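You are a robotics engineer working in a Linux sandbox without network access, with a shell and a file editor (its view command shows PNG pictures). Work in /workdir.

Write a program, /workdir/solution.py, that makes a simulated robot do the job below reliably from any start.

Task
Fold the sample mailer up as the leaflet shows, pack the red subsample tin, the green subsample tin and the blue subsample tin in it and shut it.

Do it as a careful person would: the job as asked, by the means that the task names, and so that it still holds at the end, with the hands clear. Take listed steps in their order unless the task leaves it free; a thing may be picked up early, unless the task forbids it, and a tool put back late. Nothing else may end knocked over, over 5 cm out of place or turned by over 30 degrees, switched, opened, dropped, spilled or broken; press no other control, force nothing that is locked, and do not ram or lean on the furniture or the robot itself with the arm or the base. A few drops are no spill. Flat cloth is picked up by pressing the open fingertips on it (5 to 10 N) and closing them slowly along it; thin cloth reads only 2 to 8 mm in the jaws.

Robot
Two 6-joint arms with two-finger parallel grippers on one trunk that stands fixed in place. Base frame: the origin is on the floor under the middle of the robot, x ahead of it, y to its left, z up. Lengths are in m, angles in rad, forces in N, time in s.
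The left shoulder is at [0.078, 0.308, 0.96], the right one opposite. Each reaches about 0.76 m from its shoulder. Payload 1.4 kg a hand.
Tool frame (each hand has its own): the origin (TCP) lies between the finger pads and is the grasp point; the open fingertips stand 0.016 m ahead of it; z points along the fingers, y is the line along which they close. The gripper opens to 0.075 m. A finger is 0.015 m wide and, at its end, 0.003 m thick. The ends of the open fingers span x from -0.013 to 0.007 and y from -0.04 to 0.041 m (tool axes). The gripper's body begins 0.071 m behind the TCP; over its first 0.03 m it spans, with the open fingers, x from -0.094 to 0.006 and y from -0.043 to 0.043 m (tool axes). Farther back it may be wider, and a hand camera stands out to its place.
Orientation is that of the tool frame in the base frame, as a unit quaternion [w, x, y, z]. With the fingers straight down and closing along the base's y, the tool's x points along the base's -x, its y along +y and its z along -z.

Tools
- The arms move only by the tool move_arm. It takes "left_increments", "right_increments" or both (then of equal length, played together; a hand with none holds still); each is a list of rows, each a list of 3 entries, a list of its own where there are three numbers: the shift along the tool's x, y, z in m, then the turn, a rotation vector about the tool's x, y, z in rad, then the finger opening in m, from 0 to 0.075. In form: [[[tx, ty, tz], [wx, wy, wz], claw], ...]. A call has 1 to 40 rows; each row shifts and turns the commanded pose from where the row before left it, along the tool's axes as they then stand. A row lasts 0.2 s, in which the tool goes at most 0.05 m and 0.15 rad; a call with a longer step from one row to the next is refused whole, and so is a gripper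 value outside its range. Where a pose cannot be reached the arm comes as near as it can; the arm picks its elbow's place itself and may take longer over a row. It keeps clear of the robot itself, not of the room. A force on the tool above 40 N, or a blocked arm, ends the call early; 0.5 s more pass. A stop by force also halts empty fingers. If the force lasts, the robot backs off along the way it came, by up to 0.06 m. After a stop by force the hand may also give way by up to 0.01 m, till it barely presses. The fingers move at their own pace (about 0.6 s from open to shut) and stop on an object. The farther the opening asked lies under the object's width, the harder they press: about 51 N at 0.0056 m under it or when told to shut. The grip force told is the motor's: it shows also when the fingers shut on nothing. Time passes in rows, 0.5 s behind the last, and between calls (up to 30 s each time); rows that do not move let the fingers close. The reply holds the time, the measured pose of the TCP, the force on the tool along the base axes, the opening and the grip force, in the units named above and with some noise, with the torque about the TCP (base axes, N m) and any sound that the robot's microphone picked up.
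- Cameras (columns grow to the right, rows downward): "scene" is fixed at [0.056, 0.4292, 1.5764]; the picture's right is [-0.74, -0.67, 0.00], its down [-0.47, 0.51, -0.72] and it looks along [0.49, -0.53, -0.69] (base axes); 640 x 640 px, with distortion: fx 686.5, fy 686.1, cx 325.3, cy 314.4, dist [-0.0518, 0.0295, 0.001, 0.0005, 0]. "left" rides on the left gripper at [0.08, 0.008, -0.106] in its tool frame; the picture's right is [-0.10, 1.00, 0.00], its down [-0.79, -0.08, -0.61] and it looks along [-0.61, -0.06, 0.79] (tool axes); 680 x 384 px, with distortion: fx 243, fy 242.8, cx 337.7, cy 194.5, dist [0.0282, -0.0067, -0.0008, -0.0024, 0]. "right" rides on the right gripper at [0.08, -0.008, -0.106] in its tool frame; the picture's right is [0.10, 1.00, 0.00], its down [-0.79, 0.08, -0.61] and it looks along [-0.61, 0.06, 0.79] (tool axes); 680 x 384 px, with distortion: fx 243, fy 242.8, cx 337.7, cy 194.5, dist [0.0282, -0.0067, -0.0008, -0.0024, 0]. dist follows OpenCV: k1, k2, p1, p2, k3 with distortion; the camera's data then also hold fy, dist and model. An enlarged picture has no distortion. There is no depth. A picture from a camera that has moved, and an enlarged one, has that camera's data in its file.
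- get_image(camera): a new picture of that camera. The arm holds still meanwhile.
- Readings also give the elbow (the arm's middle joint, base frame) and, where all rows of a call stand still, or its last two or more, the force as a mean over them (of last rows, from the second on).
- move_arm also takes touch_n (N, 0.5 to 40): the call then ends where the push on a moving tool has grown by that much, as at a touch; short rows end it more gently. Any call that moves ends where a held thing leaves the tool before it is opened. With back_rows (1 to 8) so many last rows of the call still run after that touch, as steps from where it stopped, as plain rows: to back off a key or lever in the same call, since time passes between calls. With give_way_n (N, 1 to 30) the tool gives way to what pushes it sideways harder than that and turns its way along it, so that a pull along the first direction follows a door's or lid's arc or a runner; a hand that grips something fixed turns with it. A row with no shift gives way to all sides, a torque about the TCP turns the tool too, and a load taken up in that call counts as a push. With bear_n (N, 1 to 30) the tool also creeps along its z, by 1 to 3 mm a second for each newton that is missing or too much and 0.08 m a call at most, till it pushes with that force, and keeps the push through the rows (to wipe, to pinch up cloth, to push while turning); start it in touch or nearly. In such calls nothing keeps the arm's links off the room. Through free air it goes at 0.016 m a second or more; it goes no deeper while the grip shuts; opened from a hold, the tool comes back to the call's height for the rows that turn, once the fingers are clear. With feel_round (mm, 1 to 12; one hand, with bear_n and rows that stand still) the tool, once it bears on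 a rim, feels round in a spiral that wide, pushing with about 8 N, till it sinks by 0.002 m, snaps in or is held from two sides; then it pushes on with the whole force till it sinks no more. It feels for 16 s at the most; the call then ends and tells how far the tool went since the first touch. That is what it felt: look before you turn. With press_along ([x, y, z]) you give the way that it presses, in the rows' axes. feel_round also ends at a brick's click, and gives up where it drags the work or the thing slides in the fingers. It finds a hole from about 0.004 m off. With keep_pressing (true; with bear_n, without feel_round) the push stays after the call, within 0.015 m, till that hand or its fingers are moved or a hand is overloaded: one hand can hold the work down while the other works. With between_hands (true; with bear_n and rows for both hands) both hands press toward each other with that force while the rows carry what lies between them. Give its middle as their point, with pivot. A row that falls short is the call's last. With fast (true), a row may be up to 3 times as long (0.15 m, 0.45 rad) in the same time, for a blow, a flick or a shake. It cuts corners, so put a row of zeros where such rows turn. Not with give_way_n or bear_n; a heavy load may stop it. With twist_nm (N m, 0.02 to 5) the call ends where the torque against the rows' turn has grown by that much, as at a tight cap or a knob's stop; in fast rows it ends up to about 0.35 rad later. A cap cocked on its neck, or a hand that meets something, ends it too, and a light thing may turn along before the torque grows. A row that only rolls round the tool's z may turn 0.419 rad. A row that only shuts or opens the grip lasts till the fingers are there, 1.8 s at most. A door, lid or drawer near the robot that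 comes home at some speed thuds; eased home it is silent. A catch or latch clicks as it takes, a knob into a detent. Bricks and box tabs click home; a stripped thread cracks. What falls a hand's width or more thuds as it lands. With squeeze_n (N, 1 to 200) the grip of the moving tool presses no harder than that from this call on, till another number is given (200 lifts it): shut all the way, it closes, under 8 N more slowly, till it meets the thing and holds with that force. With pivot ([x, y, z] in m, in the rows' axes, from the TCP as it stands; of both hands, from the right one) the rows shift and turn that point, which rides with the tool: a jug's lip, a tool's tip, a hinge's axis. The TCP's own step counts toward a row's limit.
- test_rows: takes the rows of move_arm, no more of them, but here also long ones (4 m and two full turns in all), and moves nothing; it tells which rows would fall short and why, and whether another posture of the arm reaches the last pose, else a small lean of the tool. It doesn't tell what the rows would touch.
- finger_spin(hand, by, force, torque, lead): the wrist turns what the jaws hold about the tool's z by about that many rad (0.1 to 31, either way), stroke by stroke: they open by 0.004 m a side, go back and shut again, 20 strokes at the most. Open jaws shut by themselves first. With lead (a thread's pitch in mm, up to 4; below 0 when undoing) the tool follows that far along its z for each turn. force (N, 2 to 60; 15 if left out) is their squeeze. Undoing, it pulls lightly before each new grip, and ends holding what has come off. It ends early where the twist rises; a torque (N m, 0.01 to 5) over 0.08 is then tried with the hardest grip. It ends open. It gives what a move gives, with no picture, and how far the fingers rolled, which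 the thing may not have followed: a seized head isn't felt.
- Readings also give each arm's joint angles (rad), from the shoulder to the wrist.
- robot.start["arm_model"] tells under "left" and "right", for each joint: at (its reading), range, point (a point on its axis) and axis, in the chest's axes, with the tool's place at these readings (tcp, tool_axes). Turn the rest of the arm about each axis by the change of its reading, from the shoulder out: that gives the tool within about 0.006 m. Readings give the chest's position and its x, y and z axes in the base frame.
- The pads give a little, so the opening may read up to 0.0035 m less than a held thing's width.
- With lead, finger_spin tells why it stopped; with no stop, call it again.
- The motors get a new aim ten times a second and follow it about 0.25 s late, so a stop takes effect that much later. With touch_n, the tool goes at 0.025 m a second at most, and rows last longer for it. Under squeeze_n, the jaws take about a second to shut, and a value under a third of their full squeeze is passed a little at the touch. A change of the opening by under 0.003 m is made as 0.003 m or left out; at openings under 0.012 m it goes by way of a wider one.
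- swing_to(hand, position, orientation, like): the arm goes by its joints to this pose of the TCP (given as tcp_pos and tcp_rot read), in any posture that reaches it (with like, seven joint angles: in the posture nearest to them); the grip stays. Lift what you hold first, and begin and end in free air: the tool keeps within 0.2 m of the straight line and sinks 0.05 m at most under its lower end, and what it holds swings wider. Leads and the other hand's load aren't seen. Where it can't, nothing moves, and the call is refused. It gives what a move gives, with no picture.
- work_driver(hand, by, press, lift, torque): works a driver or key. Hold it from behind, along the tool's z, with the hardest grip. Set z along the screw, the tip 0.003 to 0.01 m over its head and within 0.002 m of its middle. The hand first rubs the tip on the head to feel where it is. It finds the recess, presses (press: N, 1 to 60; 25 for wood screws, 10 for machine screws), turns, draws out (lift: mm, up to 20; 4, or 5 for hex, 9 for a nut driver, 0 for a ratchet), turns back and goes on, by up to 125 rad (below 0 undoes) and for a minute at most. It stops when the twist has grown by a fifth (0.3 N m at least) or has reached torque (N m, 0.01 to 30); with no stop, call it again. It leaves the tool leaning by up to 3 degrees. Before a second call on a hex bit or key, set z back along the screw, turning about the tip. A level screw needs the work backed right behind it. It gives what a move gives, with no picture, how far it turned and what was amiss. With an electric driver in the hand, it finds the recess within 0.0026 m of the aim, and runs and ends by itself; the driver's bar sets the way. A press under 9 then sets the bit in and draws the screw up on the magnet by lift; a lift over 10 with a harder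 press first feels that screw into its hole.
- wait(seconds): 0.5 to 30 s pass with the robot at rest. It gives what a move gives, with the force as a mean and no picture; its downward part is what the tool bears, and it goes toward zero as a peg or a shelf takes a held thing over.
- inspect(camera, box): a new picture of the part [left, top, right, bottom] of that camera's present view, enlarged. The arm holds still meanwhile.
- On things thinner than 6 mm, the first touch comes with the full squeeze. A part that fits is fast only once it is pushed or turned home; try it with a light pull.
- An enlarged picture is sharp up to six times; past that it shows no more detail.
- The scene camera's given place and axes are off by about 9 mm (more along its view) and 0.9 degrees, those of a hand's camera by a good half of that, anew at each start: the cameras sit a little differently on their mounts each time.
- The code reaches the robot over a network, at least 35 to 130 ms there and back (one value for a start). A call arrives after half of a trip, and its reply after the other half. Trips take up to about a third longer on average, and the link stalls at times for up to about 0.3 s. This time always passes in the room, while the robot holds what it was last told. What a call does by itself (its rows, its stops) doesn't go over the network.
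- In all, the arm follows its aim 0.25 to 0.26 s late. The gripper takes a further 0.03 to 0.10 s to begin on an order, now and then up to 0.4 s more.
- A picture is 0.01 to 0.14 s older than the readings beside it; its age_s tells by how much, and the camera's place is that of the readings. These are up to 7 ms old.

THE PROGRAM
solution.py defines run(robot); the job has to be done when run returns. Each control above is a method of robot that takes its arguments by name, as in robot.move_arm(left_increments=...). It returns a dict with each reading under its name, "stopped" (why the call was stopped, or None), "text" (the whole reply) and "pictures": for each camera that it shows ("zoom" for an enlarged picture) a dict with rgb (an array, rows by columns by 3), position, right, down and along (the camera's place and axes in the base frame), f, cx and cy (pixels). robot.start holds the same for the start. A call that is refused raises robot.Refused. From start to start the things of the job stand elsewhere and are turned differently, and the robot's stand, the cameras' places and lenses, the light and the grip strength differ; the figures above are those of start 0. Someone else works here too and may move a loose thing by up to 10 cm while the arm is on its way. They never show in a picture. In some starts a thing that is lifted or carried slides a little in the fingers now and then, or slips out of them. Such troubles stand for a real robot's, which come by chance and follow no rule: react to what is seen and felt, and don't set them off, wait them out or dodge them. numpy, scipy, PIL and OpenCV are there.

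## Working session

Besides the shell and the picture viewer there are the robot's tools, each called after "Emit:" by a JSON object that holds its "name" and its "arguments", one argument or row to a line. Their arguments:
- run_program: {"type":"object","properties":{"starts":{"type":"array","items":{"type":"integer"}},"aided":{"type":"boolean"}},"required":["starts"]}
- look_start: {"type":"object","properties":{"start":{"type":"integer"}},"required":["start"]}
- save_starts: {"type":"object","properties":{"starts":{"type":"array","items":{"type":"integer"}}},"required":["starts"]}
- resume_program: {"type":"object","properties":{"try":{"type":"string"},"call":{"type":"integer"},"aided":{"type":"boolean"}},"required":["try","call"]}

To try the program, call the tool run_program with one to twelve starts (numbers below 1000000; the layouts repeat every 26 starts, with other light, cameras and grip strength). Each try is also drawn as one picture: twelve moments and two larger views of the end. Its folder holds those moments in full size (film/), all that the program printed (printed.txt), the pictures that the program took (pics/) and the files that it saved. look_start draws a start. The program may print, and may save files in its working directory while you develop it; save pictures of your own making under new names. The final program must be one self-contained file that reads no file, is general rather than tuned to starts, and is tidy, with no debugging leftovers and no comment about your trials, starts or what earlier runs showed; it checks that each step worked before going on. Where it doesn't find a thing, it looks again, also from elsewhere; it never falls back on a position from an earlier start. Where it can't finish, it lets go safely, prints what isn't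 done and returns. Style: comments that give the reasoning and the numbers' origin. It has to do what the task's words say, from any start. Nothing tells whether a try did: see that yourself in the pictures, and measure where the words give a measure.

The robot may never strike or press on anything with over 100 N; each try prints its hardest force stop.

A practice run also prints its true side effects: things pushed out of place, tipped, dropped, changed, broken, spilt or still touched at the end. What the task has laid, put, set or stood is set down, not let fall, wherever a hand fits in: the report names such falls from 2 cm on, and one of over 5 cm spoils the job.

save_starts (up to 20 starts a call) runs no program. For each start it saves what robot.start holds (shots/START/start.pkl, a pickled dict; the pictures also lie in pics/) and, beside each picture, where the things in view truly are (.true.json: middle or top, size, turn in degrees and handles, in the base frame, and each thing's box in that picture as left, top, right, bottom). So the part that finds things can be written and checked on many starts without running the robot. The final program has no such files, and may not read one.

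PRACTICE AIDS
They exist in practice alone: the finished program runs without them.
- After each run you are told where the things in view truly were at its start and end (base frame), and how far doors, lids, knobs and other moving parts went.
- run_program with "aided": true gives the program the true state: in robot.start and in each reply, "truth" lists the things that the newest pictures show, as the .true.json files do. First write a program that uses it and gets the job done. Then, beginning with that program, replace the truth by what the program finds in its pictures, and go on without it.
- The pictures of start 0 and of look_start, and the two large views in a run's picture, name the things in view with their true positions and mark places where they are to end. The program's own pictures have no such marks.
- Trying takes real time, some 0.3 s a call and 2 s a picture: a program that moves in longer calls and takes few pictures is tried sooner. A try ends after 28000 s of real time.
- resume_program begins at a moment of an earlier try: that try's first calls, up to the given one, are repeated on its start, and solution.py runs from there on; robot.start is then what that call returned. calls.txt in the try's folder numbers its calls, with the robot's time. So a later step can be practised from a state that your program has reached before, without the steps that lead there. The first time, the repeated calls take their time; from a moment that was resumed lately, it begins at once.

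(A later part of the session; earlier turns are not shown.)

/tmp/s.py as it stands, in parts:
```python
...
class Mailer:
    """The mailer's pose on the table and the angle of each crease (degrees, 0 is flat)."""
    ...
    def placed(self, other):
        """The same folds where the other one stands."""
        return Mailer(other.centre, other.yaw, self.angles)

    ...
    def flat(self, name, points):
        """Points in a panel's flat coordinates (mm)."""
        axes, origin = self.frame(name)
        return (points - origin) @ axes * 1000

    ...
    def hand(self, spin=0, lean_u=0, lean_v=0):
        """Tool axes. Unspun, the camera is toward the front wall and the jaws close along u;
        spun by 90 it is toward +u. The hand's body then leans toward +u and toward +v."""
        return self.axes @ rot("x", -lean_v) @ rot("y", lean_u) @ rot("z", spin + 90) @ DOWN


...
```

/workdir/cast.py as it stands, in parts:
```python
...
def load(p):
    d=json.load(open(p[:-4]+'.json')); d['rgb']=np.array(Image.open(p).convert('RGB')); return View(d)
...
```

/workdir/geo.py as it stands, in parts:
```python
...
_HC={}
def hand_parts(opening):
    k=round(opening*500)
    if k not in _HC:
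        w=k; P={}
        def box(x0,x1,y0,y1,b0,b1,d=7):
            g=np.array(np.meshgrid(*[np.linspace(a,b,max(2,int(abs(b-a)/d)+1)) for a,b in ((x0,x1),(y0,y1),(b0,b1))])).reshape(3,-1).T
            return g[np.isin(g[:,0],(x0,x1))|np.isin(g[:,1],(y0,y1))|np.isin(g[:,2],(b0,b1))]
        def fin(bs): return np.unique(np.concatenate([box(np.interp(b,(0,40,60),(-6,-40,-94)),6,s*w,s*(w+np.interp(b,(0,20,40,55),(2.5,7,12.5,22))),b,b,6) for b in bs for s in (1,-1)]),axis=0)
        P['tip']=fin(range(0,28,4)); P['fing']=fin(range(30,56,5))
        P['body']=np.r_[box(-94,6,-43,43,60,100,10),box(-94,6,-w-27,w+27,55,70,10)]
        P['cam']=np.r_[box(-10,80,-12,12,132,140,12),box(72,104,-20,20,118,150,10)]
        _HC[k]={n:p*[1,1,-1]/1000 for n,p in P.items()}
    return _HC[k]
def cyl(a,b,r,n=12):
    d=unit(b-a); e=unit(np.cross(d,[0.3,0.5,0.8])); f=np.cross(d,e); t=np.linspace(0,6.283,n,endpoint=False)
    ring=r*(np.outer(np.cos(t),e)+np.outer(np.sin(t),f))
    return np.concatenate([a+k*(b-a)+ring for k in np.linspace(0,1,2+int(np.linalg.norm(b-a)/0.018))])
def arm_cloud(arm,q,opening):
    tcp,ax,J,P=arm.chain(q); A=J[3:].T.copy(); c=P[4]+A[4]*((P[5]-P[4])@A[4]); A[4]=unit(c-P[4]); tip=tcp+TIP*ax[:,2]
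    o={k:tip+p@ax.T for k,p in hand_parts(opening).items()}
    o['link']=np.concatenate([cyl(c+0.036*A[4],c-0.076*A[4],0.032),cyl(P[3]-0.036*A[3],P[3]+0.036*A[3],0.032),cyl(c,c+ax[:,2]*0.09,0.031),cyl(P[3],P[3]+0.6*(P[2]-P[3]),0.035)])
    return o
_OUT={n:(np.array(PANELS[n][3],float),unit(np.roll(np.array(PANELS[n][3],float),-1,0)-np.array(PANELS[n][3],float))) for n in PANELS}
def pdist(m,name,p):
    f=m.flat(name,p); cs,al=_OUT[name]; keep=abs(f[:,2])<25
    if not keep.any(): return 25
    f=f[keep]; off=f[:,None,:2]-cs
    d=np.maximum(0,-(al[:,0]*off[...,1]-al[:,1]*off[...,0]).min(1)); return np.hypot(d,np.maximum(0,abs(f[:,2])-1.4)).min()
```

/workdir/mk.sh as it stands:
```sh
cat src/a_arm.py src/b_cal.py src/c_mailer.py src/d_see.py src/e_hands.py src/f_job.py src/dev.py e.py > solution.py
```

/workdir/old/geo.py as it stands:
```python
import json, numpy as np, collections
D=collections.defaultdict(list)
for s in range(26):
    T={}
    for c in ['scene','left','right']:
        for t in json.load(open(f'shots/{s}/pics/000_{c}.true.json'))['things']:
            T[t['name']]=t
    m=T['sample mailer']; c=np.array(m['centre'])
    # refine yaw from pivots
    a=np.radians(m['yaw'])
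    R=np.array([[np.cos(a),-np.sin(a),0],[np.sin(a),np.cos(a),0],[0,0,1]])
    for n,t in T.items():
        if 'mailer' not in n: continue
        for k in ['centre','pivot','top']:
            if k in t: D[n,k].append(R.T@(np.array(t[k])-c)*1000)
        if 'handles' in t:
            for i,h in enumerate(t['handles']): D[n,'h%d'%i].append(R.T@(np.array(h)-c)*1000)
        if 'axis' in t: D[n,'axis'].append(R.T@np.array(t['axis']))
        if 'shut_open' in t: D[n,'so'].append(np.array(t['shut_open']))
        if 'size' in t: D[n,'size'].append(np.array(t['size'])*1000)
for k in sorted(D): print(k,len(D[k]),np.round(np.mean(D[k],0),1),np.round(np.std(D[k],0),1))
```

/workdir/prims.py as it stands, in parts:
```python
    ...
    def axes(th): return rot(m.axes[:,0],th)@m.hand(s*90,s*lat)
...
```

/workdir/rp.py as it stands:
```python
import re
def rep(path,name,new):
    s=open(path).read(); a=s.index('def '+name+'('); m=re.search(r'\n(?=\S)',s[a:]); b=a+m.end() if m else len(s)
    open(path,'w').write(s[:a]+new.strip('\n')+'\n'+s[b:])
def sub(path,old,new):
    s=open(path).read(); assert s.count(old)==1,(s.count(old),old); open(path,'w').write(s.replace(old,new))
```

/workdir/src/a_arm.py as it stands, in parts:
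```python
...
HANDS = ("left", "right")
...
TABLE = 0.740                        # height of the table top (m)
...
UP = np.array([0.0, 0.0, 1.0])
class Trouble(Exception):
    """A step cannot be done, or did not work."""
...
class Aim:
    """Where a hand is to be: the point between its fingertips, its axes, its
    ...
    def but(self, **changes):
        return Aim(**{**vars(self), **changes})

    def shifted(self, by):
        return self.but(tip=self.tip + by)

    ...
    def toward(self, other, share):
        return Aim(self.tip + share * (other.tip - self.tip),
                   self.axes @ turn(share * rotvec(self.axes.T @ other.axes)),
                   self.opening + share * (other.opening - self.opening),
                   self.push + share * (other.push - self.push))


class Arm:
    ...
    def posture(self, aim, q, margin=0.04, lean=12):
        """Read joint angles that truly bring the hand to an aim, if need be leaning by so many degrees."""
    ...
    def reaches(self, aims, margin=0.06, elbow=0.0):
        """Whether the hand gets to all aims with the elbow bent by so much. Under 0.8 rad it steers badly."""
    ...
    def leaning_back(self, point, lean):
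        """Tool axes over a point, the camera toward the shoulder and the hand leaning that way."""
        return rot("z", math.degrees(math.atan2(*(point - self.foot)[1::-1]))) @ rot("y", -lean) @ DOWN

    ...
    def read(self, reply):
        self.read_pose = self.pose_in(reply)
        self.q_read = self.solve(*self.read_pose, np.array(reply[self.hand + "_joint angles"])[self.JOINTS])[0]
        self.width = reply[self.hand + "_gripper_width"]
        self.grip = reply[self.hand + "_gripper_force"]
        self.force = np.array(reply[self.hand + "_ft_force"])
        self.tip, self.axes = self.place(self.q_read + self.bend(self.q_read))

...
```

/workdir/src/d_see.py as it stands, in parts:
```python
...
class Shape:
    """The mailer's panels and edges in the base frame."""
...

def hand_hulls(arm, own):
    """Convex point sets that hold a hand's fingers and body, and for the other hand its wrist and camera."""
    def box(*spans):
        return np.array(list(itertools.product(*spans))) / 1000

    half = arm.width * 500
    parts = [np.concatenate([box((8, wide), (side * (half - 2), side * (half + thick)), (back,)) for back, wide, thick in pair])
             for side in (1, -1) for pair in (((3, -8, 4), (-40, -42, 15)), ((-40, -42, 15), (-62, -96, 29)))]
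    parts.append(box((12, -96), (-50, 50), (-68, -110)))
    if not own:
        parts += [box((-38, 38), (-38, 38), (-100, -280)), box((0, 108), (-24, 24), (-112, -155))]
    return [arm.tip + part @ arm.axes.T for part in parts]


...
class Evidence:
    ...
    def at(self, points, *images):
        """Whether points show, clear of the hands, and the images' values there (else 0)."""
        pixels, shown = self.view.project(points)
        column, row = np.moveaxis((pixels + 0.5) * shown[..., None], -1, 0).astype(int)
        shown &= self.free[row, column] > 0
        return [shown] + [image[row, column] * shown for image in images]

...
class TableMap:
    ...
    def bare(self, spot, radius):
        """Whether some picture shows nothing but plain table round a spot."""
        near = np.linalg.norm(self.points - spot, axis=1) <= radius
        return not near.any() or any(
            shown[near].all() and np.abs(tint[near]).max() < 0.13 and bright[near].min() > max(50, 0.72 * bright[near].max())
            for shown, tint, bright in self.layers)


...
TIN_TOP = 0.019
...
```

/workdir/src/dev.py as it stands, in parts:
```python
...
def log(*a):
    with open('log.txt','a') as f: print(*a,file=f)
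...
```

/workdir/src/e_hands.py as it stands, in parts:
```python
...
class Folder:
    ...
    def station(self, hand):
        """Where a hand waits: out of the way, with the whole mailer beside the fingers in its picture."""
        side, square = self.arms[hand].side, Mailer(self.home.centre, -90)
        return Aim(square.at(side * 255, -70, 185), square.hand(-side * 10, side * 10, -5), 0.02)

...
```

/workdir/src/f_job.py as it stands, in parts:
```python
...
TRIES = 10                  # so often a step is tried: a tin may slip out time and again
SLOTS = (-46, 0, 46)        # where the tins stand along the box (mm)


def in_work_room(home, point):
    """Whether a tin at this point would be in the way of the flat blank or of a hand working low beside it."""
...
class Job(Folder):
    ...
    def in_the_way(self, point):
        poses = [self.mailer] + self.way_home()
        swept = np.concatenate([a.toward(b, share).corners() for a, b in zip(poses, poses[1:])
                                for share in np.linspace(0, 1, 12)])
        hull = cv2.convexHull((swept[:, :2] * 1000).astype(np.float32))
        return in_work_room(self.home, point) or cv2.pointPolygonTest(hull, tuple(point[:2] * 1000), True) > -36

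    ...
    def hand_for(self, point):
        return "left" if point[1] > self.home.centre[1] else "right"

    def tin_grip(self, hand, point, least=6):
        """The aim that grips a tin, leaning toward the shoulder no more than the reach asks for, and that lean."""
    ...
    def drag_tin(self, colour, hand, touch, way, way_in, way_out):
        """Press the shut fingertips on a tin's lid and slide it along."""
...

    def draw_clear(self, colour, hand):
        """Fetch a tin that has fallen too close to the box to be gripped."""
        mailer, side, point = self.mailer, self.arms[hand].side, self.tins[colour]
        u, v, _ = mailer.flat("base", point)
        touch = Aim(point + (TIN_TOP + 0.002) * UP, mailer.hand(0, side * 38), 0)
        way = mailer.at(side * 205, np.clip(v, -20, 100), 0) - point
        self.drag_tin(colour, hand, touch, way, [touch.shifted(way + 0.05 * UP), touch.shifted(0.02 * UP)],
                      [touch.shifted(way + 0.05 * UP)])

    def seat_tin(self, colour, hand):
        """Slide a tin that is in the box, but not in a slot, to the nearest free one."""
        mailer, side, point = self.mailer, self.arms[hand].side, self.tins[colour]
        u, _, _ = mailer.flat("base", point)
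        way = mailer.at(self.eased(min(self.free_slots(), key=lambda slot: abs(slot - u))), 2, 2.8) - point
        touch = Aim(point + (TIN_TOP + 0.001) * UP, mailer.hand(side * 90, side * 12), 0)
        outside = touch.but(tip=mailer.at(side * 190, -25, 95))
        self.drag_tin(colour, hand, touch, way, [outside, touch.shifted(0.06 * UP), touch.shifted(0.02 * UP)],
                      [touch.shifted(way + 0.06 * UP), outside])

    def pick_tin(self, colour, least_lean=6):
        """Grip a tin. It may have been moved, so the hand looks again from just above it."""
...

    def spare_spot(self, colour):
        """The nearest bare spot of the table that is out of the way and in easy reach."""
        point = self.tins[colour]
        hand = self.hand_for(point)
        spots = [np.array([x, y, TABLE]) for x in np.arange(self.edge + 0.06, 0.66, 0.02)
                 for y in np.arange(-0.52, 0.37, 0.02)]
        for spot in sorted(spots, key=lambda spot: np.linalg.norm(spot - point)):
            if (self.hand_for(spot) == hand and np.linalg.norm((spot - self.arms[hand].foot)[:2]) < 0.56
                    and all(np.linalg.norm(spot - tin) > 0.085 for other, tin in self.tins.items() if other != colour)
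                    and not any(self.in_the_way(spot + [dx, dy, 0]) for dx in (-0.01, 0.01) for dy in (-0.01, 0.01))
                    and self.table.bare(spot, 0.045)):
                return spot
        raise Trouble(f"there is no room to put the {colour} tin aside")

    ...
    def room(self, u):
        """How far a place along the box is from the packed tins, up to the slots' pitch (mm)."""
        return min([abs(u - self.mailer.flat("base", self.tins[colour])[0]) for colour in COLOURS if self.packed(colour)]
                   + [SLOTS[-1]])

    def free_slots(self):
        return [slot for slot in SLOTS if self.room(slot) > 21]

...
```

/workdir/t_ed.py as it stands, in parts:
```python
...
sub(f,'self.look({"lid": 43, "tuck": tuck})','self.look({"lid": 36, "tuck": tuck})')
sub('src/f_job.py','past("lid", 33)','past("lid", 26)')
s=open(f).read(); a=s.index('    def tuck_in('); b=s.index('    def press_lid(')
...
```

```bash
cd /workdir; python3 - <<'E'
import pickle,glob,numpy as np
for r in sorted(glob.glob('runs/141_*'))+sorted(glob.glob('runs/132_*')):
    try: M=pickle.load(open(r+'/moves.pkl','rb'))
    except Exception: continue
    out=[]
    for m in M:
        if m['by']==['set_in','settle']:
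            out.append(f"{m['h'][0]}{(m['at'][2]-.74)*1000:.0f}:{np.round(m['before']*1000).astype(int)}>{np.round(m['tip']*1000).astype(int)}".replace('  ',' ').replace('[ ','['))
    print(r[5:]); 
    for i in range(0,len(out),3): print('   ',*out[i:i+3])
E
```

```text
141_start103
    l34:[-2 2 -7]>[-1 2 -1] l17:[-2 1 -3]>[-1 1 0] l11:[-2 1 -1]>[-1 2 -1]
    l34:[-2 0 -2]>[-3 1 -3] l17:[-2 2 -3]>[-1 2 -3] l11:[-1 0 1]>[0 0 1]
    r34:[1 2 -1]>[-2 -1 -1] r17:[-1 0 -2]>[0 1 2] r11:[0 2 3]>[0 1 3]
141_start104
    l34:[-1 1 -3]>[1 -1 -1] l17:[-2 0 -3]>[2 -2 2] l11:[2 -2 -1]>[2 -1 4]
    l34:[2 1 -2]>[-2 3 -4] l17:[-2 1 -4]>[3 -2 4] l11:[4 -3 1]>[0 1 -4]
    r34:[-1 -2 -2]>[1 -1 0] r17:[2 1 10]>[3 -2 -1] r11:[4 -2 6]>[3 -2 6]
141_start105
    l34:[-2 2 -5]>[0 1 -2] l17:[-3 3 -3]>[1 -1 0] l11:[1 -1 3]>[0 -1 3]
    l34:[0 1 -2]>[0 1 -2] l17:[-2 2 -3]>[-1 1 -3] l11:[-1 0 2]>[3 -3 2]
    r34:[-2 1 -3]>[0 0 -2] r17:[-1 -1 -2]>[-1 -1 -3] r11:[1 0 1]>[1 1 1]
141_start108
    l34:[-3 1 -3]>[0 0 -1] l17:[-2 3 -4]>[2 0 0] l11:[-1 3 1]>[0 0 0]
    l34:[-3 0 -5]>[0 1 -2] l17:[-1 2 -3]>[-1 2 -2] l11:[2 0 2]>[2 0 2]
    r34:[-4 -2 -4]>[0 -1 -1] r17:[-3 0 -3]>[0 0 0] r11:[0 0 2]>[0 0 2]
141_start111
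141_start113
141_start120
    l34:[0 1 -3]>[1 0 0] l17:[-2 1 -3]>[-1 2 -5] l11:[-1 1 0]>[1 -2 1]
    r34:[-2 1 -2]>[-3 -2 -4] r17:[-2 -2 0]>[3 2 0] r11:[3 3 6]>[2 3 6]
    r34:[-1 0 -3]>[-1 -2 -2] r17:[-2 -1 10]>[-1 0 8] r11:[-1 0 16]>[-1 0 13]
141_start77
    l34:[-1 0 -6]>[0 1 -2] l17:[-1 1 -5]>[0 1 -5] l11:[0 0 1]>[0 -2 1]
    l34:[-3 0 -5]>[-1 2 -3] l17:[-3 0 -4]>[1 0 -3] l11:[0 -1 1]>[1 0 3]
    r34:[-2 0 -2]>[1 0 0] r17:[-1 -1 -2]>[0 0 1] r11:[-1 0 1]>[-1 0 1]
141_start94
    l34:[-2 1 -4]>[-1 0 -1] l17:[-3 0 -2]>[0 0 -1] l11:[1 -2 2]>[-1 1 -2]
    r34:[-2 -4 -7]>[5 0 -2] r17:[1 -2 -3]>[-1 -2 -3] r11:[-1 -2 3]>[3 2 4]
    r34:[2 -2 -3]>[3 0 0] r17:[0 -2 -3]>[-3 -2 -5] r11:[-1 0 -1]>[1 1 0]
141_start96
    l34:[1 1 -2]>[1 0 1] l17:[-4 1 -5]>[-2 2 -2] l11:[-1 0 1]>[-1 1 1]
    l34:[1 1 -1]>[3 1 0] l17:[-1 1 -3]>[0 1 -1] l11:[0 0 0]>[0 0 0]
    r34:[-2 0 -3]>[0 0 0] r17:[-2 -1 -2]>[1 1 -2] r11:[-1 0 0]>[-2 -2 -2]
132_start50
    l34:[-3 3 -6]>[1 0 -4] l17:[-3 3 -6]>[0 0 -6] l11:[-1 -1 1]>[-1 0 1]
    l34:[-5 2 -8]>[1 0 -2] l17:[-5 3 -6]>[1 -1 -1] l11:[1 0 0]>[1 0 0]
    r34:[2 0 -3]>[-2 -1 -1] r17:[-1 -1 -3]>[3 2 1] r11:[1 2 1]>[1 2 1]
132_start51
    l34:[-4 2 -7]>[0 2 -5] l17:[-2 0 -4]>[0 2 -3] l11:[1 1 0]>[1 -1 5]
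    l34:[0 -1 -2]>[0 1 -1] l17:[-2 1 -3]>[-1 0 0] l11:[-2 0 0]>[1 0 1]
    r34:[-2 0 -5]>[0 -1 -1] r17:[-1 0 -3]>[2 1 0] r11:[2 2 3]>[2 2 3]
132_start68
132_start70
132_start78
    l34:[-1 2 -3]>[-1 1 0] l17:[-3 0 -4]>[-2 0 -3] l11:[-1 -2 -1]>[0 -1 0]
    l34:[-1 0 -5]>[-7 6 -6] l17:[-3 1 -5]>[0 0 0] l11:[0 -1 1]>[0 -1 1]
    r34:[-2 0 -4]>[-1 -2 -2] r17:[-2 -2 -3]>[-2 1 -1] r11:[1 3 4]>[1 1 2]
132_start81
    l34:[-3 4 -8]>[0 3 -6] l17:[-4 6 -8]>[-2 3 -4] l11:[-7 7 -1]>[-1 0 -2]
    l34:[-2 3 -7]>[0 4 -5] l17:[-2 5 -6]>[-3 -1 -2] l11:[-3 0 1]>[0 0 0]
    r34:[-1 0 -2]>[0 0 -1] r17:[-2 -3 -3]>[-2 -1 -3] r11:[0 1 1]>[0 1 0]
132_start85
    l34:[-8 5 -8]>[0 -1 -1] l17:[-8 4 -7]>[4 -3 5] l11:[-4 3 -3]>[-1 0 -1]
    l34:[-7 1 -5]>[-5 2 -4] l17:[-5 3 -1]>[-2 1 -1] l11:[-2 1 4]>[-1 -1 3]
    r34:[-3 0 -4]>[2 0 1] r17:[-1 -1 -4]>[3 1 -1] r11:[2 1 1]>[0 1 0]
132_start91
    l34:[-4 -1 -4]>[1 1 -1] l17:[-2 0 -3]>[-2 1 -1] l11:[-3 0 1]>[-2 0 1]
    l34:[-3 -1 -3]>[0 2 -1] l17:[-2 0 -2]>[-2 -1 -1] l11:[-2 -1 0]>[-1 0 0]
    r34:[1 1 -3]>[-3 -3 -4] r17:[0 0 -3]>[-1 0 -3] r11:[2 1 2]>[1 1 0]
132_start95
    l34:[-2 2 -3]>[1 -1 -2] l17:[-3 0 -3]>[-3 1 -4] l11:[-4 0 -1]>[-2 -1 0]
    l34:[-2 0 -1]>[1 0 0] l17:[-3 2 -2]>[0 1 0] l11:[-3 2 -1]>[-1 0 0]
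    r34:[-1 1 -3]>[-2 -1 -1] r17:[-4 0 -3]>[-1 1 -1] r11:[0 1 -1]>[0 0 -1]
132_start98
    l34:[-2 2 -5]>[0 1 -6] l17:[-3 3 -9]>[-2 3 -7] l11:[-3 3 -4]>[2 -2 0]
    l34:[-5 2 -8]>[-4 3 -6] l17:[-4 3 -7]>[-1 2 -7] l11:[1 -1 -1]>[0 0 -1]
    r34:[-1 -1 -3]>[-2 -1 -2] r17:[-3 -1 -4]>[1 2 -3] r11:[0 1 -1]>[0 -2 -2]
```

```bash
cd /workdir; python3 - <<'E'
import pickle,glob,numpy as np
np.set_printoptions(precision=3,suppress=True,linewidth=200)
for r,c0,c1 in (('141_start120',612,624),('141_start77',0,0),('132_start51',0,0)):
    L=[l for l in open(f'runs/{r}/log.txt') if 'FAR' in l]; print(r,[l[:12]+l[-40:] for l in L]); c=int(L[0].split()[1])
    M=pickle.load(open(f'runs/{r}/moves.pkl','rb'))
    for m in M:
        if c-9<=m['call']<=c: print(m['call'],m['by'],m['h'],m.get('q',''),m.get('err',''),m['F'])
    d=pickle.load(open(sorted(glob.glob(f'runs/{r}/state_*.pkl'))[3],'rb')); A=d['arms']['right']; print(A['low'],A['high'])
E
grep -n "^6[12][0-9]" runs/141_start120/calls.txt | cut -c1-250 | sed -n 6,16p
```

```text
141_start120 ['  FAR 622 ri posture; short by 0.0 m and 0.052 rad)\n']
613 ['set_in', 'carry'] right [ 0.638  0.801  1.442  0.691  1.385 -0.871] [ 0.    -0.002  0.01  -0.01  -0.008 -0.006] [0.1 1.  2.7]
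615 ['set_in', 'settle'] right   [ 4.6  4.9 -2.2]
616 ['set_in', 'carry'] right [ 0.64   0.831  1.461  0.641  1.388 -0.869] [ 0.004 -0.003  0.005  0.003  0.007  0.01 ] [ 0.2 -0.8  3.7]
618 ['set_in', 'settle'] right   [ 7.   4.3 -1.7]
619 ['set_in', 'carry'] right [ 0.643  0.84   1.467  0.623  1.388 -0.87 ] [ 0.002 -0.008 -0.006  0.002 -0.002 -0.005] [4.  3.7 8.1]
621 ['set_in', 'settle'] right   [2.6 0.3 9.8]
[-2.583 -1.536  0.035 -1.536  0.035 -2.059] [3.019 2.059 3.054 1.536 3.107 2.059]
141_start77 ['  FAR 554 les posture; short by 0.0 m and 0.07 rad)\n']
545 ['set_in', 'carry'] left [ 0.759  1.131  0.818  1.066  1.472 -0.874] [ 0.003  0.014 -0.005 -0.003  0.003 -0.004] [-0.5 -0.2  1.5]
547 ['set_in', 'settle'] left   [ 1.   0.  -3.6]
548 ['set_in', 'carry'] left [ 0.765  1.15   0.849  1.016  1.473 -0.872] [ 0.001  0.015 -0.009  0.003  0.006  0.004] [ 0.8 -0.9  1.6]
550 ['set_in', 'settle'] left   [ 8.  -8.2 -1.6]
551 ['set_in', 'carry'] left [ 0.765  1.154  0.859  0.998  1.47  -0.874] [ 0.001 -0.001  0.002  0.002  0.001 -0.005] [0.9 0.  2.3]
553 ['set_in', 'settle'] left   [ 2.8 -1.5  4.5]
[-2.583 -1.536  0.035 -1.536  0.035 -2.059] [3.019 2.059 3.054 1.536 3.107 2.059]
132_start51 ['  FAR 632 ri posture; short by 0.0 m and 0.087 rad)\n', '  FAR 843 ris body; short by 0.009 m and 0.035 rad)\n', "  FAR 856 ri's body; short by 0.01 m and 0.035 rad)\n", "  FAR 872 rit's body; short by 0.008 m and 0.0 rad)\n", '  FAR 887 ris body; short by 0.008 m and 0.017 rad)\n', '  FAR 898 rier arm; short by 0.027 m and 0.052 rad)\n', "  FAR 913 rit's body; short by 0.005 m and 0.0 rad)\n", "  FAR 926 rit's body; short by 0.008 m and 0.0 rad)\n", '  FAR 936 rither arm; short by 0.004 m and 0.0 rad)\n', '  FAR 945 rier arm; short by 0.036 m and 0.105 rad)\n', '  FAR 955 rither arm; short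 by 0.012 m and 0.0 rad)\n', '  FAR 963 rither arm; short by 0.004 m and 0.0 rad)\n']
623 ['set_in', 'carry'] right [ 0.535  0.657  1.71   0.494  1.281 -0.861] [-0.003  0.012  0.003 -0.006 -0.015 -0.014] [-0.2  0.3  1.6]
625 ['set_in', 'settle'] right   [-1.1 -0.2 -2.6]
626 ['set_in', 'carry'] right [ 0.54   0.692  1.728  0.441  1.285 -0.859] [ 0.     0.006  0.004 -0.008 -0.002  0.003] [ 0.5 -0.2  3.2]
628 ['set_in', 'settle'] right   [ 0.1 -1.3 -2.4]
629 ['set_in', 'carry'] right [ 0.54   0.703  1.732  0.421  1.285 -0.859] [ 0.001 -0.002 -0.003 -0.005 -0.003  0.005] [1.1 0.  5.8]
631 ['set_in', 'settle'] right   [-0.5 -0.3  6. ]
[-2.583 -1.536  0.035 -1.536  0.035 -2.059] [3.019 2.059 3.054 1.536 3.107 2.059]
615:615 1094.3 s move_arm
616:616 1095.5 s move_arm
617:617 1096.3 s move_arm
618:618 1097.1 s move_arm
619:619 1097.8 s move_arm
620:620 1098.6 s move_arm
621:621 1099.4 s move_arm
622:622 1101.2 s move_arm
623:623 1102.0 s swing_to
624:624 1102.8 s swing_to
625:625 1103.8 s move_arm
```

```bash
cd /workdir; cat mock.py | head -90; grep -h "open the lid wide" -A3 runs/141_*/log.txt | grep -o " l=[-0-9]*" | tr '\n' ' '; python3 - <<'E'
import pickle,glob,numpy as np
for r in sorted(glob.glob('runs/141_*')):
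    L=[l for l in open(r+'/log.txt') if 'pack the red' in l]
    if L:
        d=pickle.load(open(f'{r}/state_{L[0].split()[0]}.pkl','rb'))['job']; a=d['mailer'][2]
        print(r,L[0].split()[0],{k:round(a[k]) for k in ('back','lid','tuck','left wing','right wing')},np.round(d['home'][0],3),d['home'][1])
E
```

```text
"""python3 mock.py starts [opts]: v verbose, c clearances, f full calibration aims, x=..,y=..,w=.. home"""
import sys,pickle,json,os,copy,traceback
src=open('solution.py').read(); geo=open('geo.py').read(); os.makedirs('/tmp/mock',exist_ok=True); os.chdir('/tmp/mock'); G={}; exec(compile(src,'solution.py','exec'),G); exec(geo,G)
import numpy as np
from scipy.spatial.transform import Rotation as Rot
from scipy.spatial import cKDTree
opt=dict((a.split('=')+[1])[:2] for a in sys.argv[2:])
G['log']=lambda *a:None
class Mock:
    class Refused(Exception): pass
    def __init__(s,n):
        s.start=pickle.load(open(f'/workdir/shots/{n}/start.pkl','rb')); s.verbose='v' in opt; s.full='f' in opt
        s.start['truth']=json.load(open(f'/workdir/shots/{n}/pics/000_scene.true.json'))['things']; s.start['pictures']['zoom']=s.start['pictures']['left']
        s.K={h:G['Arm'](s.start,h) for h in ('left','right')}; s.q={h:s.K[h].zero.copy() for h in s.K}; s.qc=copy.deepcopy(s.q)
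        s.cmd={h:(np.array(s.start[h+'_tcp_pos']),s.K[h].read_pose[1]) for h in s.K}; s.rep=dict(s.start); s.n=0; s.t=0; s.rows=0
    def move_arm(s,**kw):
        s.n+=1; s.rep=dict(s.rep); name=[f.name for f in traceback.extract_stack()]
        for h in s.K:
            rows=kw.get(h+'_increments')
            if not rows: continue
            p,R=s.cmd[h]
            for t,w,g in rows:
                assert np.linalg.norm(t)<=0.05 and np.linalg.norm(w)<=0.15
                p=p+R@t; R=R@Rot.from_rotvec(w).as_matrix()
            s.q[h]=job.arms[h].q.copy()
            s.cmd[h]=(p,R); a,A=s.K[h].chain(s.q[h])[:2]
            s.rep[h+'_tcp_pos']=a.tolist(); s.rep[h+'_tcp_rot']=Rot.from_matrix(A).as_quat()[[3,0,1,2]].tolist(); s.rep[h+'_gripper_width']=0.041 if ('pick_tin' in name or 'carry' in name) and g==0 else g
            s.rep[h+'_joint angles']=np.insert(s.q[h],2,0).tolist(); n=len(rows)
        s.rep['heard']='click' if any(f.f_code.co_name=='latch' and f.f_locals.get('lean')==24 for f,_ in traceback.walk_stack(None)) else None
        s.t+=n*0.2+0.6; s.rep['time']=s.t; s.rows+=n
        return s.rep
    def noisy(s,j,g,expected):
        if 'n' not in opt or j.stage<2: return g
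        r=np.random.default_rng([int(opt['n']),s.n,j.layout]); h=j.flat_home if j.stage<4 else j.home; k=1 if j.holder else 1.6
        if j.stage<4 and j.holder and not expected: return g
        a={n:g.angles[n]+r.uniform(-5,5) for n in expected if not any(n.startswith(x) and 'wing' not in n for x in j.latched)}
        if j.stage in(4,5) and 'back' not in expected: a['back']=r.uniform(68,92)
        if j.stage in(9,) and 'lid' not in expected: a['lid']=r.uniform(-24,-12)
        return G['Mailer'](h.at(*(k*r.uniform(-11,11,2)),0),h.yaw+k*r.uniform(-1,1)*(7 if j.stage<4 else 3),{**g.angles,**a})
    def wait(s,seconds): s.t+=seconds; return s.rep
    def inspect(s,camera,box): return dict(pictures={'zoom':s.start['pictures'][camera]},truth=s.start['truth'])
    def get_image(s,camera): return dict(pictures={camera:s.start['pictures'][camera]},truth=s.start['truth'])
found={}; LOW=[]; last={}
def note(key,val,txt):
    if key not in found or val<found[key][0]: found[key]=(val,txt)
_cf=G['Arm'].command_for; _fold=G['Mailer'].folded; _init=G['Aim'].__init__
def command_for(arm,aim):
    r=_cf(arm,aim); st=[f.name for f in traceback.extract_stack()]; fn=[n for n in st[st.index('attempt')+2:] if n not in('move','_logged','command_for','<lambda>','<dictcomp>')] if 'attempt' in st else ['?']
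    where=st[st.index('attempt')+2][:10]+'>'+'/'.join(fn[-2:])+':'+arm.hand[0]
    if arm.leant>1: note((where,'lean'),-arm.leant,f'{arm.leant:.0f}')
    if 'c' in opt and job.mailer is not None:
        C=G['arm_cloud'](arm,arm.q+arm.bend(arm.q),aim.opening); al=np.concatenate(list(C.values())); last[arm.hand]=al[::2]
        if al[:,1].max()>0.42: note((where,'ymax'),-al[:,1].max(),f'{al[:,1].max():.3f}')
        sh=np.linalg.norm(np.maximum(0,np.c_[al[:,0]-0.165,al[:,2]-0.855,0.78-al[:,2]]),axis=1).min()*1000
        if sh<20: note((where,'shelf'),sh,f'{sh:.0f}')
        if job.stage>=2 and job.stage!=9: LOW.append(job.home.flat('base',al[al[:,2]<0.74+0.026]))
        if len(last)==2:
            d=cKDTree(last['left']).query(last['right'],distance_upper_bound=0.04)[0].min()*1000
            if d<30: note((where,'LR'),d,f'{d:.0f}')
        if 'pack' in st and 'travel' not in fn:
            for n in G['PANELS']:
                d=G['pdist'](job.mailer,n,al)
                if d<10 and n!='base': note((where,n),d,f'{d:.0f}')
        if 'travel' in fn:
            m=TRUE.get('m') or job.mailer
            for n in G['PANELS']:
                d=G['pdist'](m,n,al)
                if d<10: note((where,n),d,f'{d:.0f}')
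            z=(al[:,2].min()-0.74)*1000
            if z<26: note((where,'table'),z,f'{z:.0f}')
    return r
G['Arm'].command_for=command_for; TRUE={}
_look=G['Folder'].look
def look(s,expected=(),stay=()):
    TRUE['m']=s.mailer.folded(dict(expected)); r=_look(s,expected,stay); TRUE.clear(); return r
G['Folder'].look=look
_survey=G['Job'].survey
def survey(s):
    _survey(s); h=s.home
    s.home=G['Mailer']([float(opt.get('x',h.centre[0])),float(opt.get('y',h.centre[1])),0.74],float(opt.get('w',h.yaw)))
    if 'x' in opt or 'y' in opt or 'w' in opt: s.flat_home=s.home
G['Job'].survey=survey
for n in (range(26) if sys.argv[1]=='all' else sys.argv[1].split(',')):
    m=Mock(int(n)); job=G['begin'](m); found.clear()
    try: job.go(int(opt.get('last',99))); print(n,'ok calls',job.robot.n,'time',round(m.t),'rows',m.rows,'pics',job.robot.pics)
    except G['Trouble'] as e: print(n,job.what,':',e,[f.name for f in traceback.extract_tb(e.__traceback__)][5:])
    by={}
    for (w,k),(v,t) in found.items(): by.setdefault(w,[]).append(f'{k} {t}')
    for w,l in by.items(): print('   ',w,', '.join(l))
if LOW: pickle.dump(np.concatenate(LOW),open('/tmp/low.pkl','wb'))
 l=-20  l=-22  l=-21  l=-22  l=-21  l=-21  l=-19  l=-23  l=-21 runs/141_start103 523 {'back': 89, 'lid': -20, 'tuck': -1, 'left wing': 1, 'right wing': -5} [ 0.42 -0.03  0.74] -96
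runs/141_start104 517 {'back': 89, 'lid': -20, 'tuck': -2, 'left wing': 1, 'right wing': -4} [ 0.446 -0.03   0.74 ] -92
runs/141_start105 553 {'back': 89, 'lid': -20, 'tuck': -1, 'left wing': 1, 'right wing': 1} [ 0.42 -0.03  0.74] -96
runs/141_start108 558 {'back': 89, 'lid': -21, 'tuck': 0, 'left wing': 1, 'right wing': -6} [ 0.42 -0.03  0.74] -96
runs/141_start111 516 {'back': 89, 'lid': -19, 'tuck': -1, 'left wing': 2, 'right wing': -6} [ 0.42 -0.03  0.74] -96
runs/141_start120 565 {'back': 89, 'lid': -20, 'tuck': -2, 'left wing': 1, 'right wing': -6} [ 0.42 -0.03  0.74] -96
runs/141_start77 530 {'back': 88, 'lid': -18, 'tuck': -2, 'left wing': 2, 'right wing': -4} [ 0.42 -0.03  0.74] -96
runs/141_start94 599 {'back': 89, 'lid': -23, 'tuck': 1, 'left wing': 1, 'right wing': -1} [ 0.42 -0.03  0.74] -96
runs/141_start96 574 {'back': 88, 'lid': -20, 'tuck': 1, 'left wing': 1, 'right wing': -5} [ 0.42 -0.03  0.74] -96
```

```bash
cd /workdir; python3 - <<'E'
from rp import sub,rep
rep('src/d_see.py','hand_hulls','''
def hand_parts(opening):
    """Convex point sets that hold a hand's four finger pieces, its body, its wrist and its camera,
    from the point between the fingertips in tool axes (m)."""
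    def box(*spans):
        return np.array(list(itertools.product(*spans))) / 1000

    half = opening * 500
    fingers = [np.concatenate([box((8, wide), (side * (half - 2), side * (half + thick)), (back,)) for back, wide, thick in pair])
               for side in (1, -1) for pair in (((3, -8, 4), (-40, -42, 15)), ((-40, -42, 15), (-62, -96, 29)))]
    return fingers + [box((12, -96), (-50, 50), (-68, -110)), box((-38, 38), (-38, 38), (-100, -280)),
                      box((0, 108), (-24, 24), (-112, -155))]


def hand_hulls(arm, own):
    """The parts of a hand that its own camera, or the other one, may have in its picture."""
    return [arm.tip + part @ arm.axes.T for part in hand_parts(arm.width)[:5 if own else None]]


def clearance(mailer, aims):
    """How far a hand keeps from the mailer's edges on its way through these aims (m)."""
    points, gaps = Shape(mailer).points, []
    for aim in (a.toward(b, share) for a, b in zip(aims, aims[1:]) for share in np.linspace(0, 1, 10)):
        local = (points - aim.tip) @ aim.axes
        gaps += [np.linalg.norm(local - np.clip(local, part.min(0), part.max(0)), axis=1).min()
                 for part in hand_parts(aim.opening)]
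    return min(gaps)


''')
E
sed -n '/^def hand_parts/,/^def tints/p' src/d_see.py | tail -8; cat > zone.py <<'E'
import pickle,sys
exec(''.join(open(f'src/{f}.py').read() for f in 'a_arm b_cal c_mailer d_see e_hands f_job'.split()))
class R: pass
def make(run='141_start111',call=516):
    d=pickle.load(open(f'runs/{run}/state_{call}.pkl','rb')); r=R(); r.start=d['start']; j=Job(r)
    j.home=Mailer(*d['job']['home']); j.mailer=Mailer(*d['job']['mailer']).placed(j.home); j.latched=set(HANDS); j.edge=d['job']['edge']
    for h,A in j.arms.items(): A.q=A.posture(j.station(h),A.q)
    return j
if __name__=='__main__':
    j=make(); m=j.mailer
    us=range(-300,301,25)
    print('    ',*[f'{u:4d}' for u in us])
    for v in range(300,-101,-25):
        row=[]
        for u in us:
            p=m.at(u,v,0); h=j.hand_for(p)
            if abs(u)<117 and abs(v)<75: row.append('   .'); continue
            g,l=j.tin_grip(h,p)
            row.append('   x' if g is None else f"{1000*clearance(m,[j.station(h),g.shifted(.04*UP),g]):3.0f}"+(' ' if l<=26 else '*'))
        print(f'{v:4d}',*row)
E
python3 zone.py
```

```text
    """How far a hand keeps from the mailer's edges on its way through these aims (m)."""
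    points, gaps = Shape(mailer).points, []
    for aim in (a.toward(b, share) for a, b in zip(aims, aims[1:]) for share in np.linspace(0, 1, 10)):
        local = (points - aim.tip) @ aim.axes
        gaps += [np.linalg.norm(local - np.clip(local, part.min(0), part.max(0)), axis=1).min()
                 for part in hand_parts(aim.opening)]
    return min(gaps)
def tints(rgb):
     -300 -275 -250 -225 -200 -175 -150 -125 -100  -75  -50  -25    0   25   50   75  100  125  150  175  200  225  250  275  300
 300    x    x    x    x    x    x    x    x    x    x    x    x    x    x    x    x  17*  28*  45*  55*  65*  76*  88*  99* 109*
 275    x    x    x    x    x    x    x    x    x    x    x    x    x    x   0*   0*  11*  27*  38*  48*  60*  71*  84*  96* 109*
 250  96*  83*  70*  56*  43*  29*  18*   0*    x    x    x    x   0*   0*   0*   0*   4*  21*  33*  45*  56*  68*  81*  94  107 
 225  97*  82*  67*  51*  35*  21*   9*   0*   0*   0*   0*    x   0*   0*   0*   0*   0*  15*  24   34   48   63   78   92  105 
 200  97*  81*  65*  49*  32*  17*   4*   0*   0*   0*   0*   0*   0*   0*   0*   0    0    6   13   26   42   57   73   89  105 
 175  97   81   63   45   26    8    0*   0*   0*   0*   0*   0*   0*   0    0    0    0    1    7   18   34   52   71   87  104 
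 150  99   81   62   41   22    5    0    0    0    0*   0*   0*   0    0    0    0    0    0    0   10   26   46   67   86  104 
 125 100   81   59   38   17    0    0    0    0    0    0    0*   0    0    0    0    0    0    0    0   19   39   62   84  104 
 100 101   80   57   33    9    0    0    0    0    0    0    0    0    0    0    0    0    0    0    0    8   32   57   81  104 
  75 103   80   55   29    4    0    0    0    0    0    0    0    0    0    0    0    0    0    0    0    2   27   53   79  104 
  50 104   79   52   25    0    0    0    0     .    .    .    .    .    .    .    .    .   0    0    0    0   22   49   77  104 
  25 105   78   49   21    0    0    0    0     .    .    .    .    .    .    .    .    .   0    0    0    0   15   45   75  104 
   0 106   77   46   16    0    0    0    0     .    .    .    .    .    .    .    .    .   0    0    0    0   10   41   72  103 
 -25 107   76   46   21   10    0    0    0     .    .    .    .    .    .    .    .    .   0    0    0   15   26   45   72  103 
 -50 110   81   57   41   20    0    0    0     .    .    .    .    .    .    .    .    .   0    0    0   13   43   60   81  108 
 -75 119   93   74   49   19    0    0    0    0    0    0    0    0    0    0    0    0    0    0    0   11   42   73   95  117 
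-100 130  109   79   48   17    0    0    0    0    0    0    0    0    0    0    0    0    0    0    0    9   39   71  105  127 
```

```bash
cd /workdir; cat > zone2.py <<'E'
from zone import *
import ast
j=make(); m=j.mailer
C=ast.literal_eval(sys.argv[1]); EL=float(sys.argv[2])
us=range(-225,226,25)
print('    ',*[f'{u:5d}' for u in us])
for v in range(275,-101,-25):
    row=[]
    for u in us:
        p=m.at(u,v,0); h=j.hand_for(p); arm=j.arms[h]; side=arm.side
        if abs(u)<117 and abs(v)<75: row.append('    .'); continue
        g,l=j.tin_grip(h,p)
        if g is None: row.append('    x'); continue
        if clearance(m,[j.station(h),g.shifted(.04*UP),g])>.012: row.append('    +'); continue
        way=m.at(side*245,np.clip(v,-20,170) if abs(u)>117 or v>0 else v,0)-p; best=(-1,0)
        for k,(spin,lu,lv) in enumerate(C):
            t=Aim(p+(TIN_TOP+.002)*UP,m.hand(side*spin,side*lu,lv),0); c=t.shifted(way+.05*UP)
            path=[c,t.shifted(.02*UP),t,t.shifted(way)]
            if arm.reaches(path,elbow=EL): best=max(best,(min(clearance(m,[j.station(h)]+path),.015),-k))
        row.append('    R' if best[0]<0 else f"{best[0]*1000:3.0f}"+'abcdefghijklmnopqrstuvw'[-best[1]]+' ')
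    print(f'{v:4d}',*row)
E
python3 zone2.py "[(0,38,0),(0,50,0),(0,38,-25),(0,50,-25),(0,20,-40),(90,38,0),(90,30,-30),(45,38,-25),(-45,38,-25),(-90,38,-25),(-90,55,-20)]" 0.6
```

```text
      -225  -200  -175  -150  -125  -100   -75   -50   -25     0    25    50    75   100   125   150   175   200   225
 275     x     x     x     x     x     x     x     x     x     x     x  15g   15g   15e      +     +     +     +     +
 250     +     +     +     +  15e      x     x     x     x  15j   15j   15h   15h   15g      +     +     +     +     +
 225     +     +     +  15e   15e   12g   11g    4g      x  15h   15h   15h   15d   15c      +     +     +     +     +
 200     +     +     +  15e   15h   15h    1j    0e    0e   10k   15k   15h   15d   15c   15c      +     +     +     +
 175     +     +  15c   15c   15c   15c   15h    5h    0c    0c   15f   15f   15d   15d   15c   15c      +     +     +
 150     +     +  15c   15c   15c   15d    2d    0c    0c    0c    0c    1f    1f   15d   15c   15c   15c      +     +
 125     +     +  15c   15c   15d   15k    0c    0c    0c    0a    0a    0a    2k   15b   15a   15a   15a      +     +
 100     +  15c   15c   15c   15j   15k    4k    0c    0c    0a    0a    0a    5k   15k   15b   15a   15a   15a      +
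  75     +  15c   15c   15c   15j    6k    0k    0c    0c    0a    0a    0a    0k    6k   15j   15a   15a   15a      +
  50     +  15a   15a   15a   15i      .     .     .     .     .     .     .     .     .  15i   15a   15a   15a      +
  25     +  15a   15a   15a   15i      .     .     .     .     .     .     .     .     .  15i   15a   15a   15a      +
   0     +  15a   15a   15a   15e      .     .     .     .     .     .     .     .     .  15e   15a   15a   15a   15a 
 -25     +  15a   15a   15a   15c      .     .     .     .     .     .     .     .     .  15c   15a   15a      +     +
 -50     +     +  15a   15a   15a      .     .     .     .     .     .     .     .     .  15a   15a   15a      +     +
 -75     +     +  15a   15a   15a    9g    7g    7g    8g    7g    8g    7g    7g    9g   15a   15a   15a   15a      +
-100     +     +  15a   15a   15a   15f   15f   15g   15g   15g   15h   15h   15f   15f   15a   15a   15a   15a      +
```

```bash
cd /workdir; python3 - <<'E'
from zone import *
m=Mailer([0,0,TABLE],-90)
for lu,lv in ((38,0),(38,-25),(50,-20),(20,-38),(30,-30),(45,-15),(55,-10)):
    print((lu,lv),[(s,round(min(21+1000*(p@m.hand(s,lu,lv).T)[:,2].min() for p in hand_parts(0)))) for s in (-90,-45,-20,0,20,45,90)])
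E
```

```text
(38, 0) [(-90, 11), (-45, 11), (-20, 15), (0, 16), (20, 15), (45, 13), (90, 14)]
(38, -25) [(-90, -5), (-45, 15), (-20, 15), (0, 13), (20, 13), (45, 13), (90, 13)]
(50, -20) [(-90, -24), (-45, -1), (-20, 15), (0, 14), (20, 12), (45, 1), (90, 3)]
(20, -38) [(-90, 14), (-45, 14), (-20, 13), (0, 13), (20, 13), (45, 13), (90, 14)]
(30, -30) [(-90, 5), (-45, 16), (-20, 14), (0, 13), (20, 13), (45, 13), (90, 13)]
(45, -15) [(-90, -11), (-45, 5), (-20, 16), (0, 14), (20, 13), (45, 12), (90, 12)]
(55, -10) [(-90, -27), (-45, -18), (-20, 8), (0, 15), (20, 13), (45, -1), (90, -7)]
```

```bash
cd /workdir; python3 - <<'E'
from zone import *
for run,call in (('141_start111',516),('141_start104',517)):
  j=make(run,call); m=j.mailer
  for h,arm in j.arms.items():
    side=arm.side
    for W in (225,245):
      for lean in (6,26):
        axes=m.hand(side*90,side*lean)
        def over(u,v,z,o=.041): return Aim(m.at(u,v,z+10)+.003*axes[:,2],axes,o)
        way=[m.at(side*210,135,42),m.at(side*W,135,42),m.at(side*W,-30,42)]
        P=[*(Aim(t,arm.leaning_back(t,lean),.041) for t in way),over(side*195,-25,48),over(side*160,-20,86)]
        out=[round(1000*clearance(m,P[i:i+2])) for i in range(len(P)-1)]
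        for slot in (side*46,0,-side*46):
            Q=[over(side*160,-20,86),over(slot,-10,80),over(slot,-4,45),over(slot,0,27),over(slot,0,12)]
            out.append([round(1000*clearance(m,Q[i:i+2])) for i in range(len(Q)-1)])
        print(run[4:],h,W,lean,out)
E
```

```text
start111 left 225 6 [44, 31, 17, 39, [24, 9, 11, 1], [25, 9, 10, 1], [25, 0, 0, 0]]
start111 left 225 26 [37, 35, 38, 49, [22, 9, 7, 1], [22, 9, 8, 1], [23, 7, 0, 1]]
start111 left 245 6 [44, 55, 17, 39, [24, 9, 11, 1], [25, 9, 10, 1], [25, 0, 0, 0]]
start111 left 245 26 [37, 58, 41, 49, [22, 9, 7, 1], [22, 9, 8, 1], [23, 7, 0, 1]]
start111 right 225 6 [41, 25, 21, 40, [24, 9, 11, 1], [25, 9, 10, 1], [25, 0, 0, 0]]
start111 right 225 26 [39, 31, 44, 52, [22, 9, 7, 1], [22, 9, 8, 1], [23, 7, 0, 1]]
start111 right 245 6 [41, 49, 24, 40, [24, 9, 11, 1], [25, 9, 10, 1], [25, 0, 0, 0]]
start111 right 245 26 [39, 54, 46, 52, [22, 9, 7, 1], [22, 9, 8, 1], [23, 7, 0, 1]]
start104 left 225 6 [43, 26, 18, 40, [24, 11, 13, 2], [25, 11, 10, 2], [25, 0, 0, 0]]
start104 left 225 26 [39, 32, 39, 49, [22, 11, 7, 2], [23, 11, 8, 2], [23, 7, 0, 2]]
start104 left 245 6 [43, 50, 18, 40, [24, 11, 13, 2], [25, 11, 10, 2], [25, 0, 0, 0]]
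start104 left 245 26 [39, 54, 41, 49, [22, 11, 7, 2], [23, 11, 8, 2], [23, 7, 0, 2]]
start104 right 225 6 [41, 32, 20, 40, [24, 11, 13, 2], [25, 11, 10, 2], [25, 0, 0, 0]]
start104 right 225 26 [37, 36, 42, 52, [22, 11, 7, 2], [23, 11, 8, 2], [23, 7, 0, 2]]
start104 right 245 6 [41, 56, 21, 40, [24, 11, 13, 2], [25, 11, 10, 2], [25, 0, 0, 0]]
start104 right 245 26 [37, 59, 45, 52, [22, 11, 7, 2], [23, 11, 8, 2], [23, 7, 0, 2]]
```

```bash
cd /workdir; python3 - <<'E'
from rp import sub,rep
import re
s=open('src/d_see.py').read().replace("    return min(gaps)\ndef tints","    return min(gaps)\n\n\ndef tints"); open('src/d_see.py','w').write(s)
s=open('src/f_job.py').read()
def method(name,new):
    global s
    a=s.index('    def '+name+'('); m=re.search(r'\n\n(?=    def |    # --|\ndef )',s[a:]); s=s[:a]+new.strip('\n')+s[a+m.start():]
method('draw_clear','''
    def draw_clear(self, colour, hand):
        """Fetch a tin that stands too close to the box to be gripped, by the way that leaves the hand most room."""
        mailer, arm, point = self.mailer, self.arms[hand], self.tins[colour]
        v, choices = mailer.flat("base", point)[1], []
        ends = [mailer.at(arm.side * 245, along, 0) for along in (np.clip(v, -20, 170), v, 70, 170, -20)]
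        for end, (spin, lean_u, lean_v) in itertools.product([end for end in ends if self.room_for(colour, end)], DRAGS):
            touch = Aim(point + (TIN_TOP + 0.002) * UP, mailer.hand(arm.side * spin, arm.side * lean_u, lean_v), 0)
            path = [touch.shifted(end - point + 0.05 * UP), touch.shifted(0.02 * UP), touch, touch.shifted(end - point)]
            if arm.reaches(path, elbow=0.6):
                choices.append((min(clearance(mailer, [self.station(hand), *path]), 0.015), end, path))
        gap, end, path = max(choices, key=lambda choice: choice[0], default=(0, None, None))
        if gap < 0.004:
            raise Trouble(f"no hand gets at the {colour} tin beside the box")
        self.drag_tin(colour, hand, path[2], end - point, path[:2], path[:1])
''')
method('seat_tin','''
    def seat_tin(self, colour, hand):
        """Slide a tin that is in the box, but not in a slot, to the nearest free one."""
        mailer, side, point = self.mailer, self.arms[hand].side, self.tins[colour]
        u, _, _ = mailer.flat("base", point)
        way = mailer.at(min(self.free_slots(colour), key=lambda slot: abs(slot - u)), 2, 2.8) - point
        touch = Aim(point + (TIN_TOP + 0.001) * UP, mailer.hand(side * 90, side * 12), 0)
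        outside = touch.but(tip=mailer.at(side * 190, -25, 95))
        self.drag_tin(colour, hand, touch, way, [outside, touch.shifted(0.06 * UP), touch.shifted(0.02 * UP)],
                      [touch.shifted(way + 0.06 * UP), outside])
''')
method('spare_spot','''
    def room_for(self, colour, spot):
        """Whether a spot is bare table, with room for the fingers between a tin there and the others."""
        return (spot[0] > self.edge + 0.04 and self.table.bare(spot, 0.045)
                and all(np.linalg.norm(spot - tin) > 0.085 for other, tin in self.tins.items() if other != colour))

    def spare_spot(self, colour):
        """The nearest bare spot of the table that is out of the way and in easy reach."""
        point = self.tins[colour]
        hand = self.hand_for(point)
        spots = [np.array([x, y, TABLE]) for x in np.arange(self.edge + 0.06, 0.66, 0.02)
                 for y in np.arange(-0.52, 0.37, 0.02)]
        for spot in sorted(spots, key=lambda spot: np.linalg.norm(spot - point)):
            if (self.hand_for(spot) == hand and np.linalg.norm((spot - self.arms[hand].foot)[:2]) < 0.56
                    and not any(self.in_the_way(spot + [dx, dy, 0]) for dx in (-0.01, 0.01) for dy in (-0.01, 0.01))
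                    and self.room_for(colour, spot)):
                return spot
        raise Trouble(f"there is no room to put the {colour} tin aside")
''')
open('src/f_job.py','w').write(s)
sub('src/f_job.py','''SLOTS = (-46, 0, 46)        # where the tins stand along the box (mm)
''','''SLOTS = (-46, 0, 46)        # where the tins stand along the box (mm)
# Spins and leans, away from the box, at which a hand that touches a tin's lid clears the table by 13 mm.
DRAGS = [(0, 38, 0), (0, 38, -25), (0, 20, -38), (0, 50, -20), (45, 38, -25), (-45, 38, -25), (90, 38, 0), (90, 30, -30)]
''')
E
sed -n '/def in_box/,/# -- the whole job/p' src/f_job.py | head -5
```

```text
    def in_box(self, point):
        u, v, _ = self.mailer.flat("base", point)
        return bool(self.latched) and abs(u) < 85 and abs(v) < 48

    def packed(self, colour):
```

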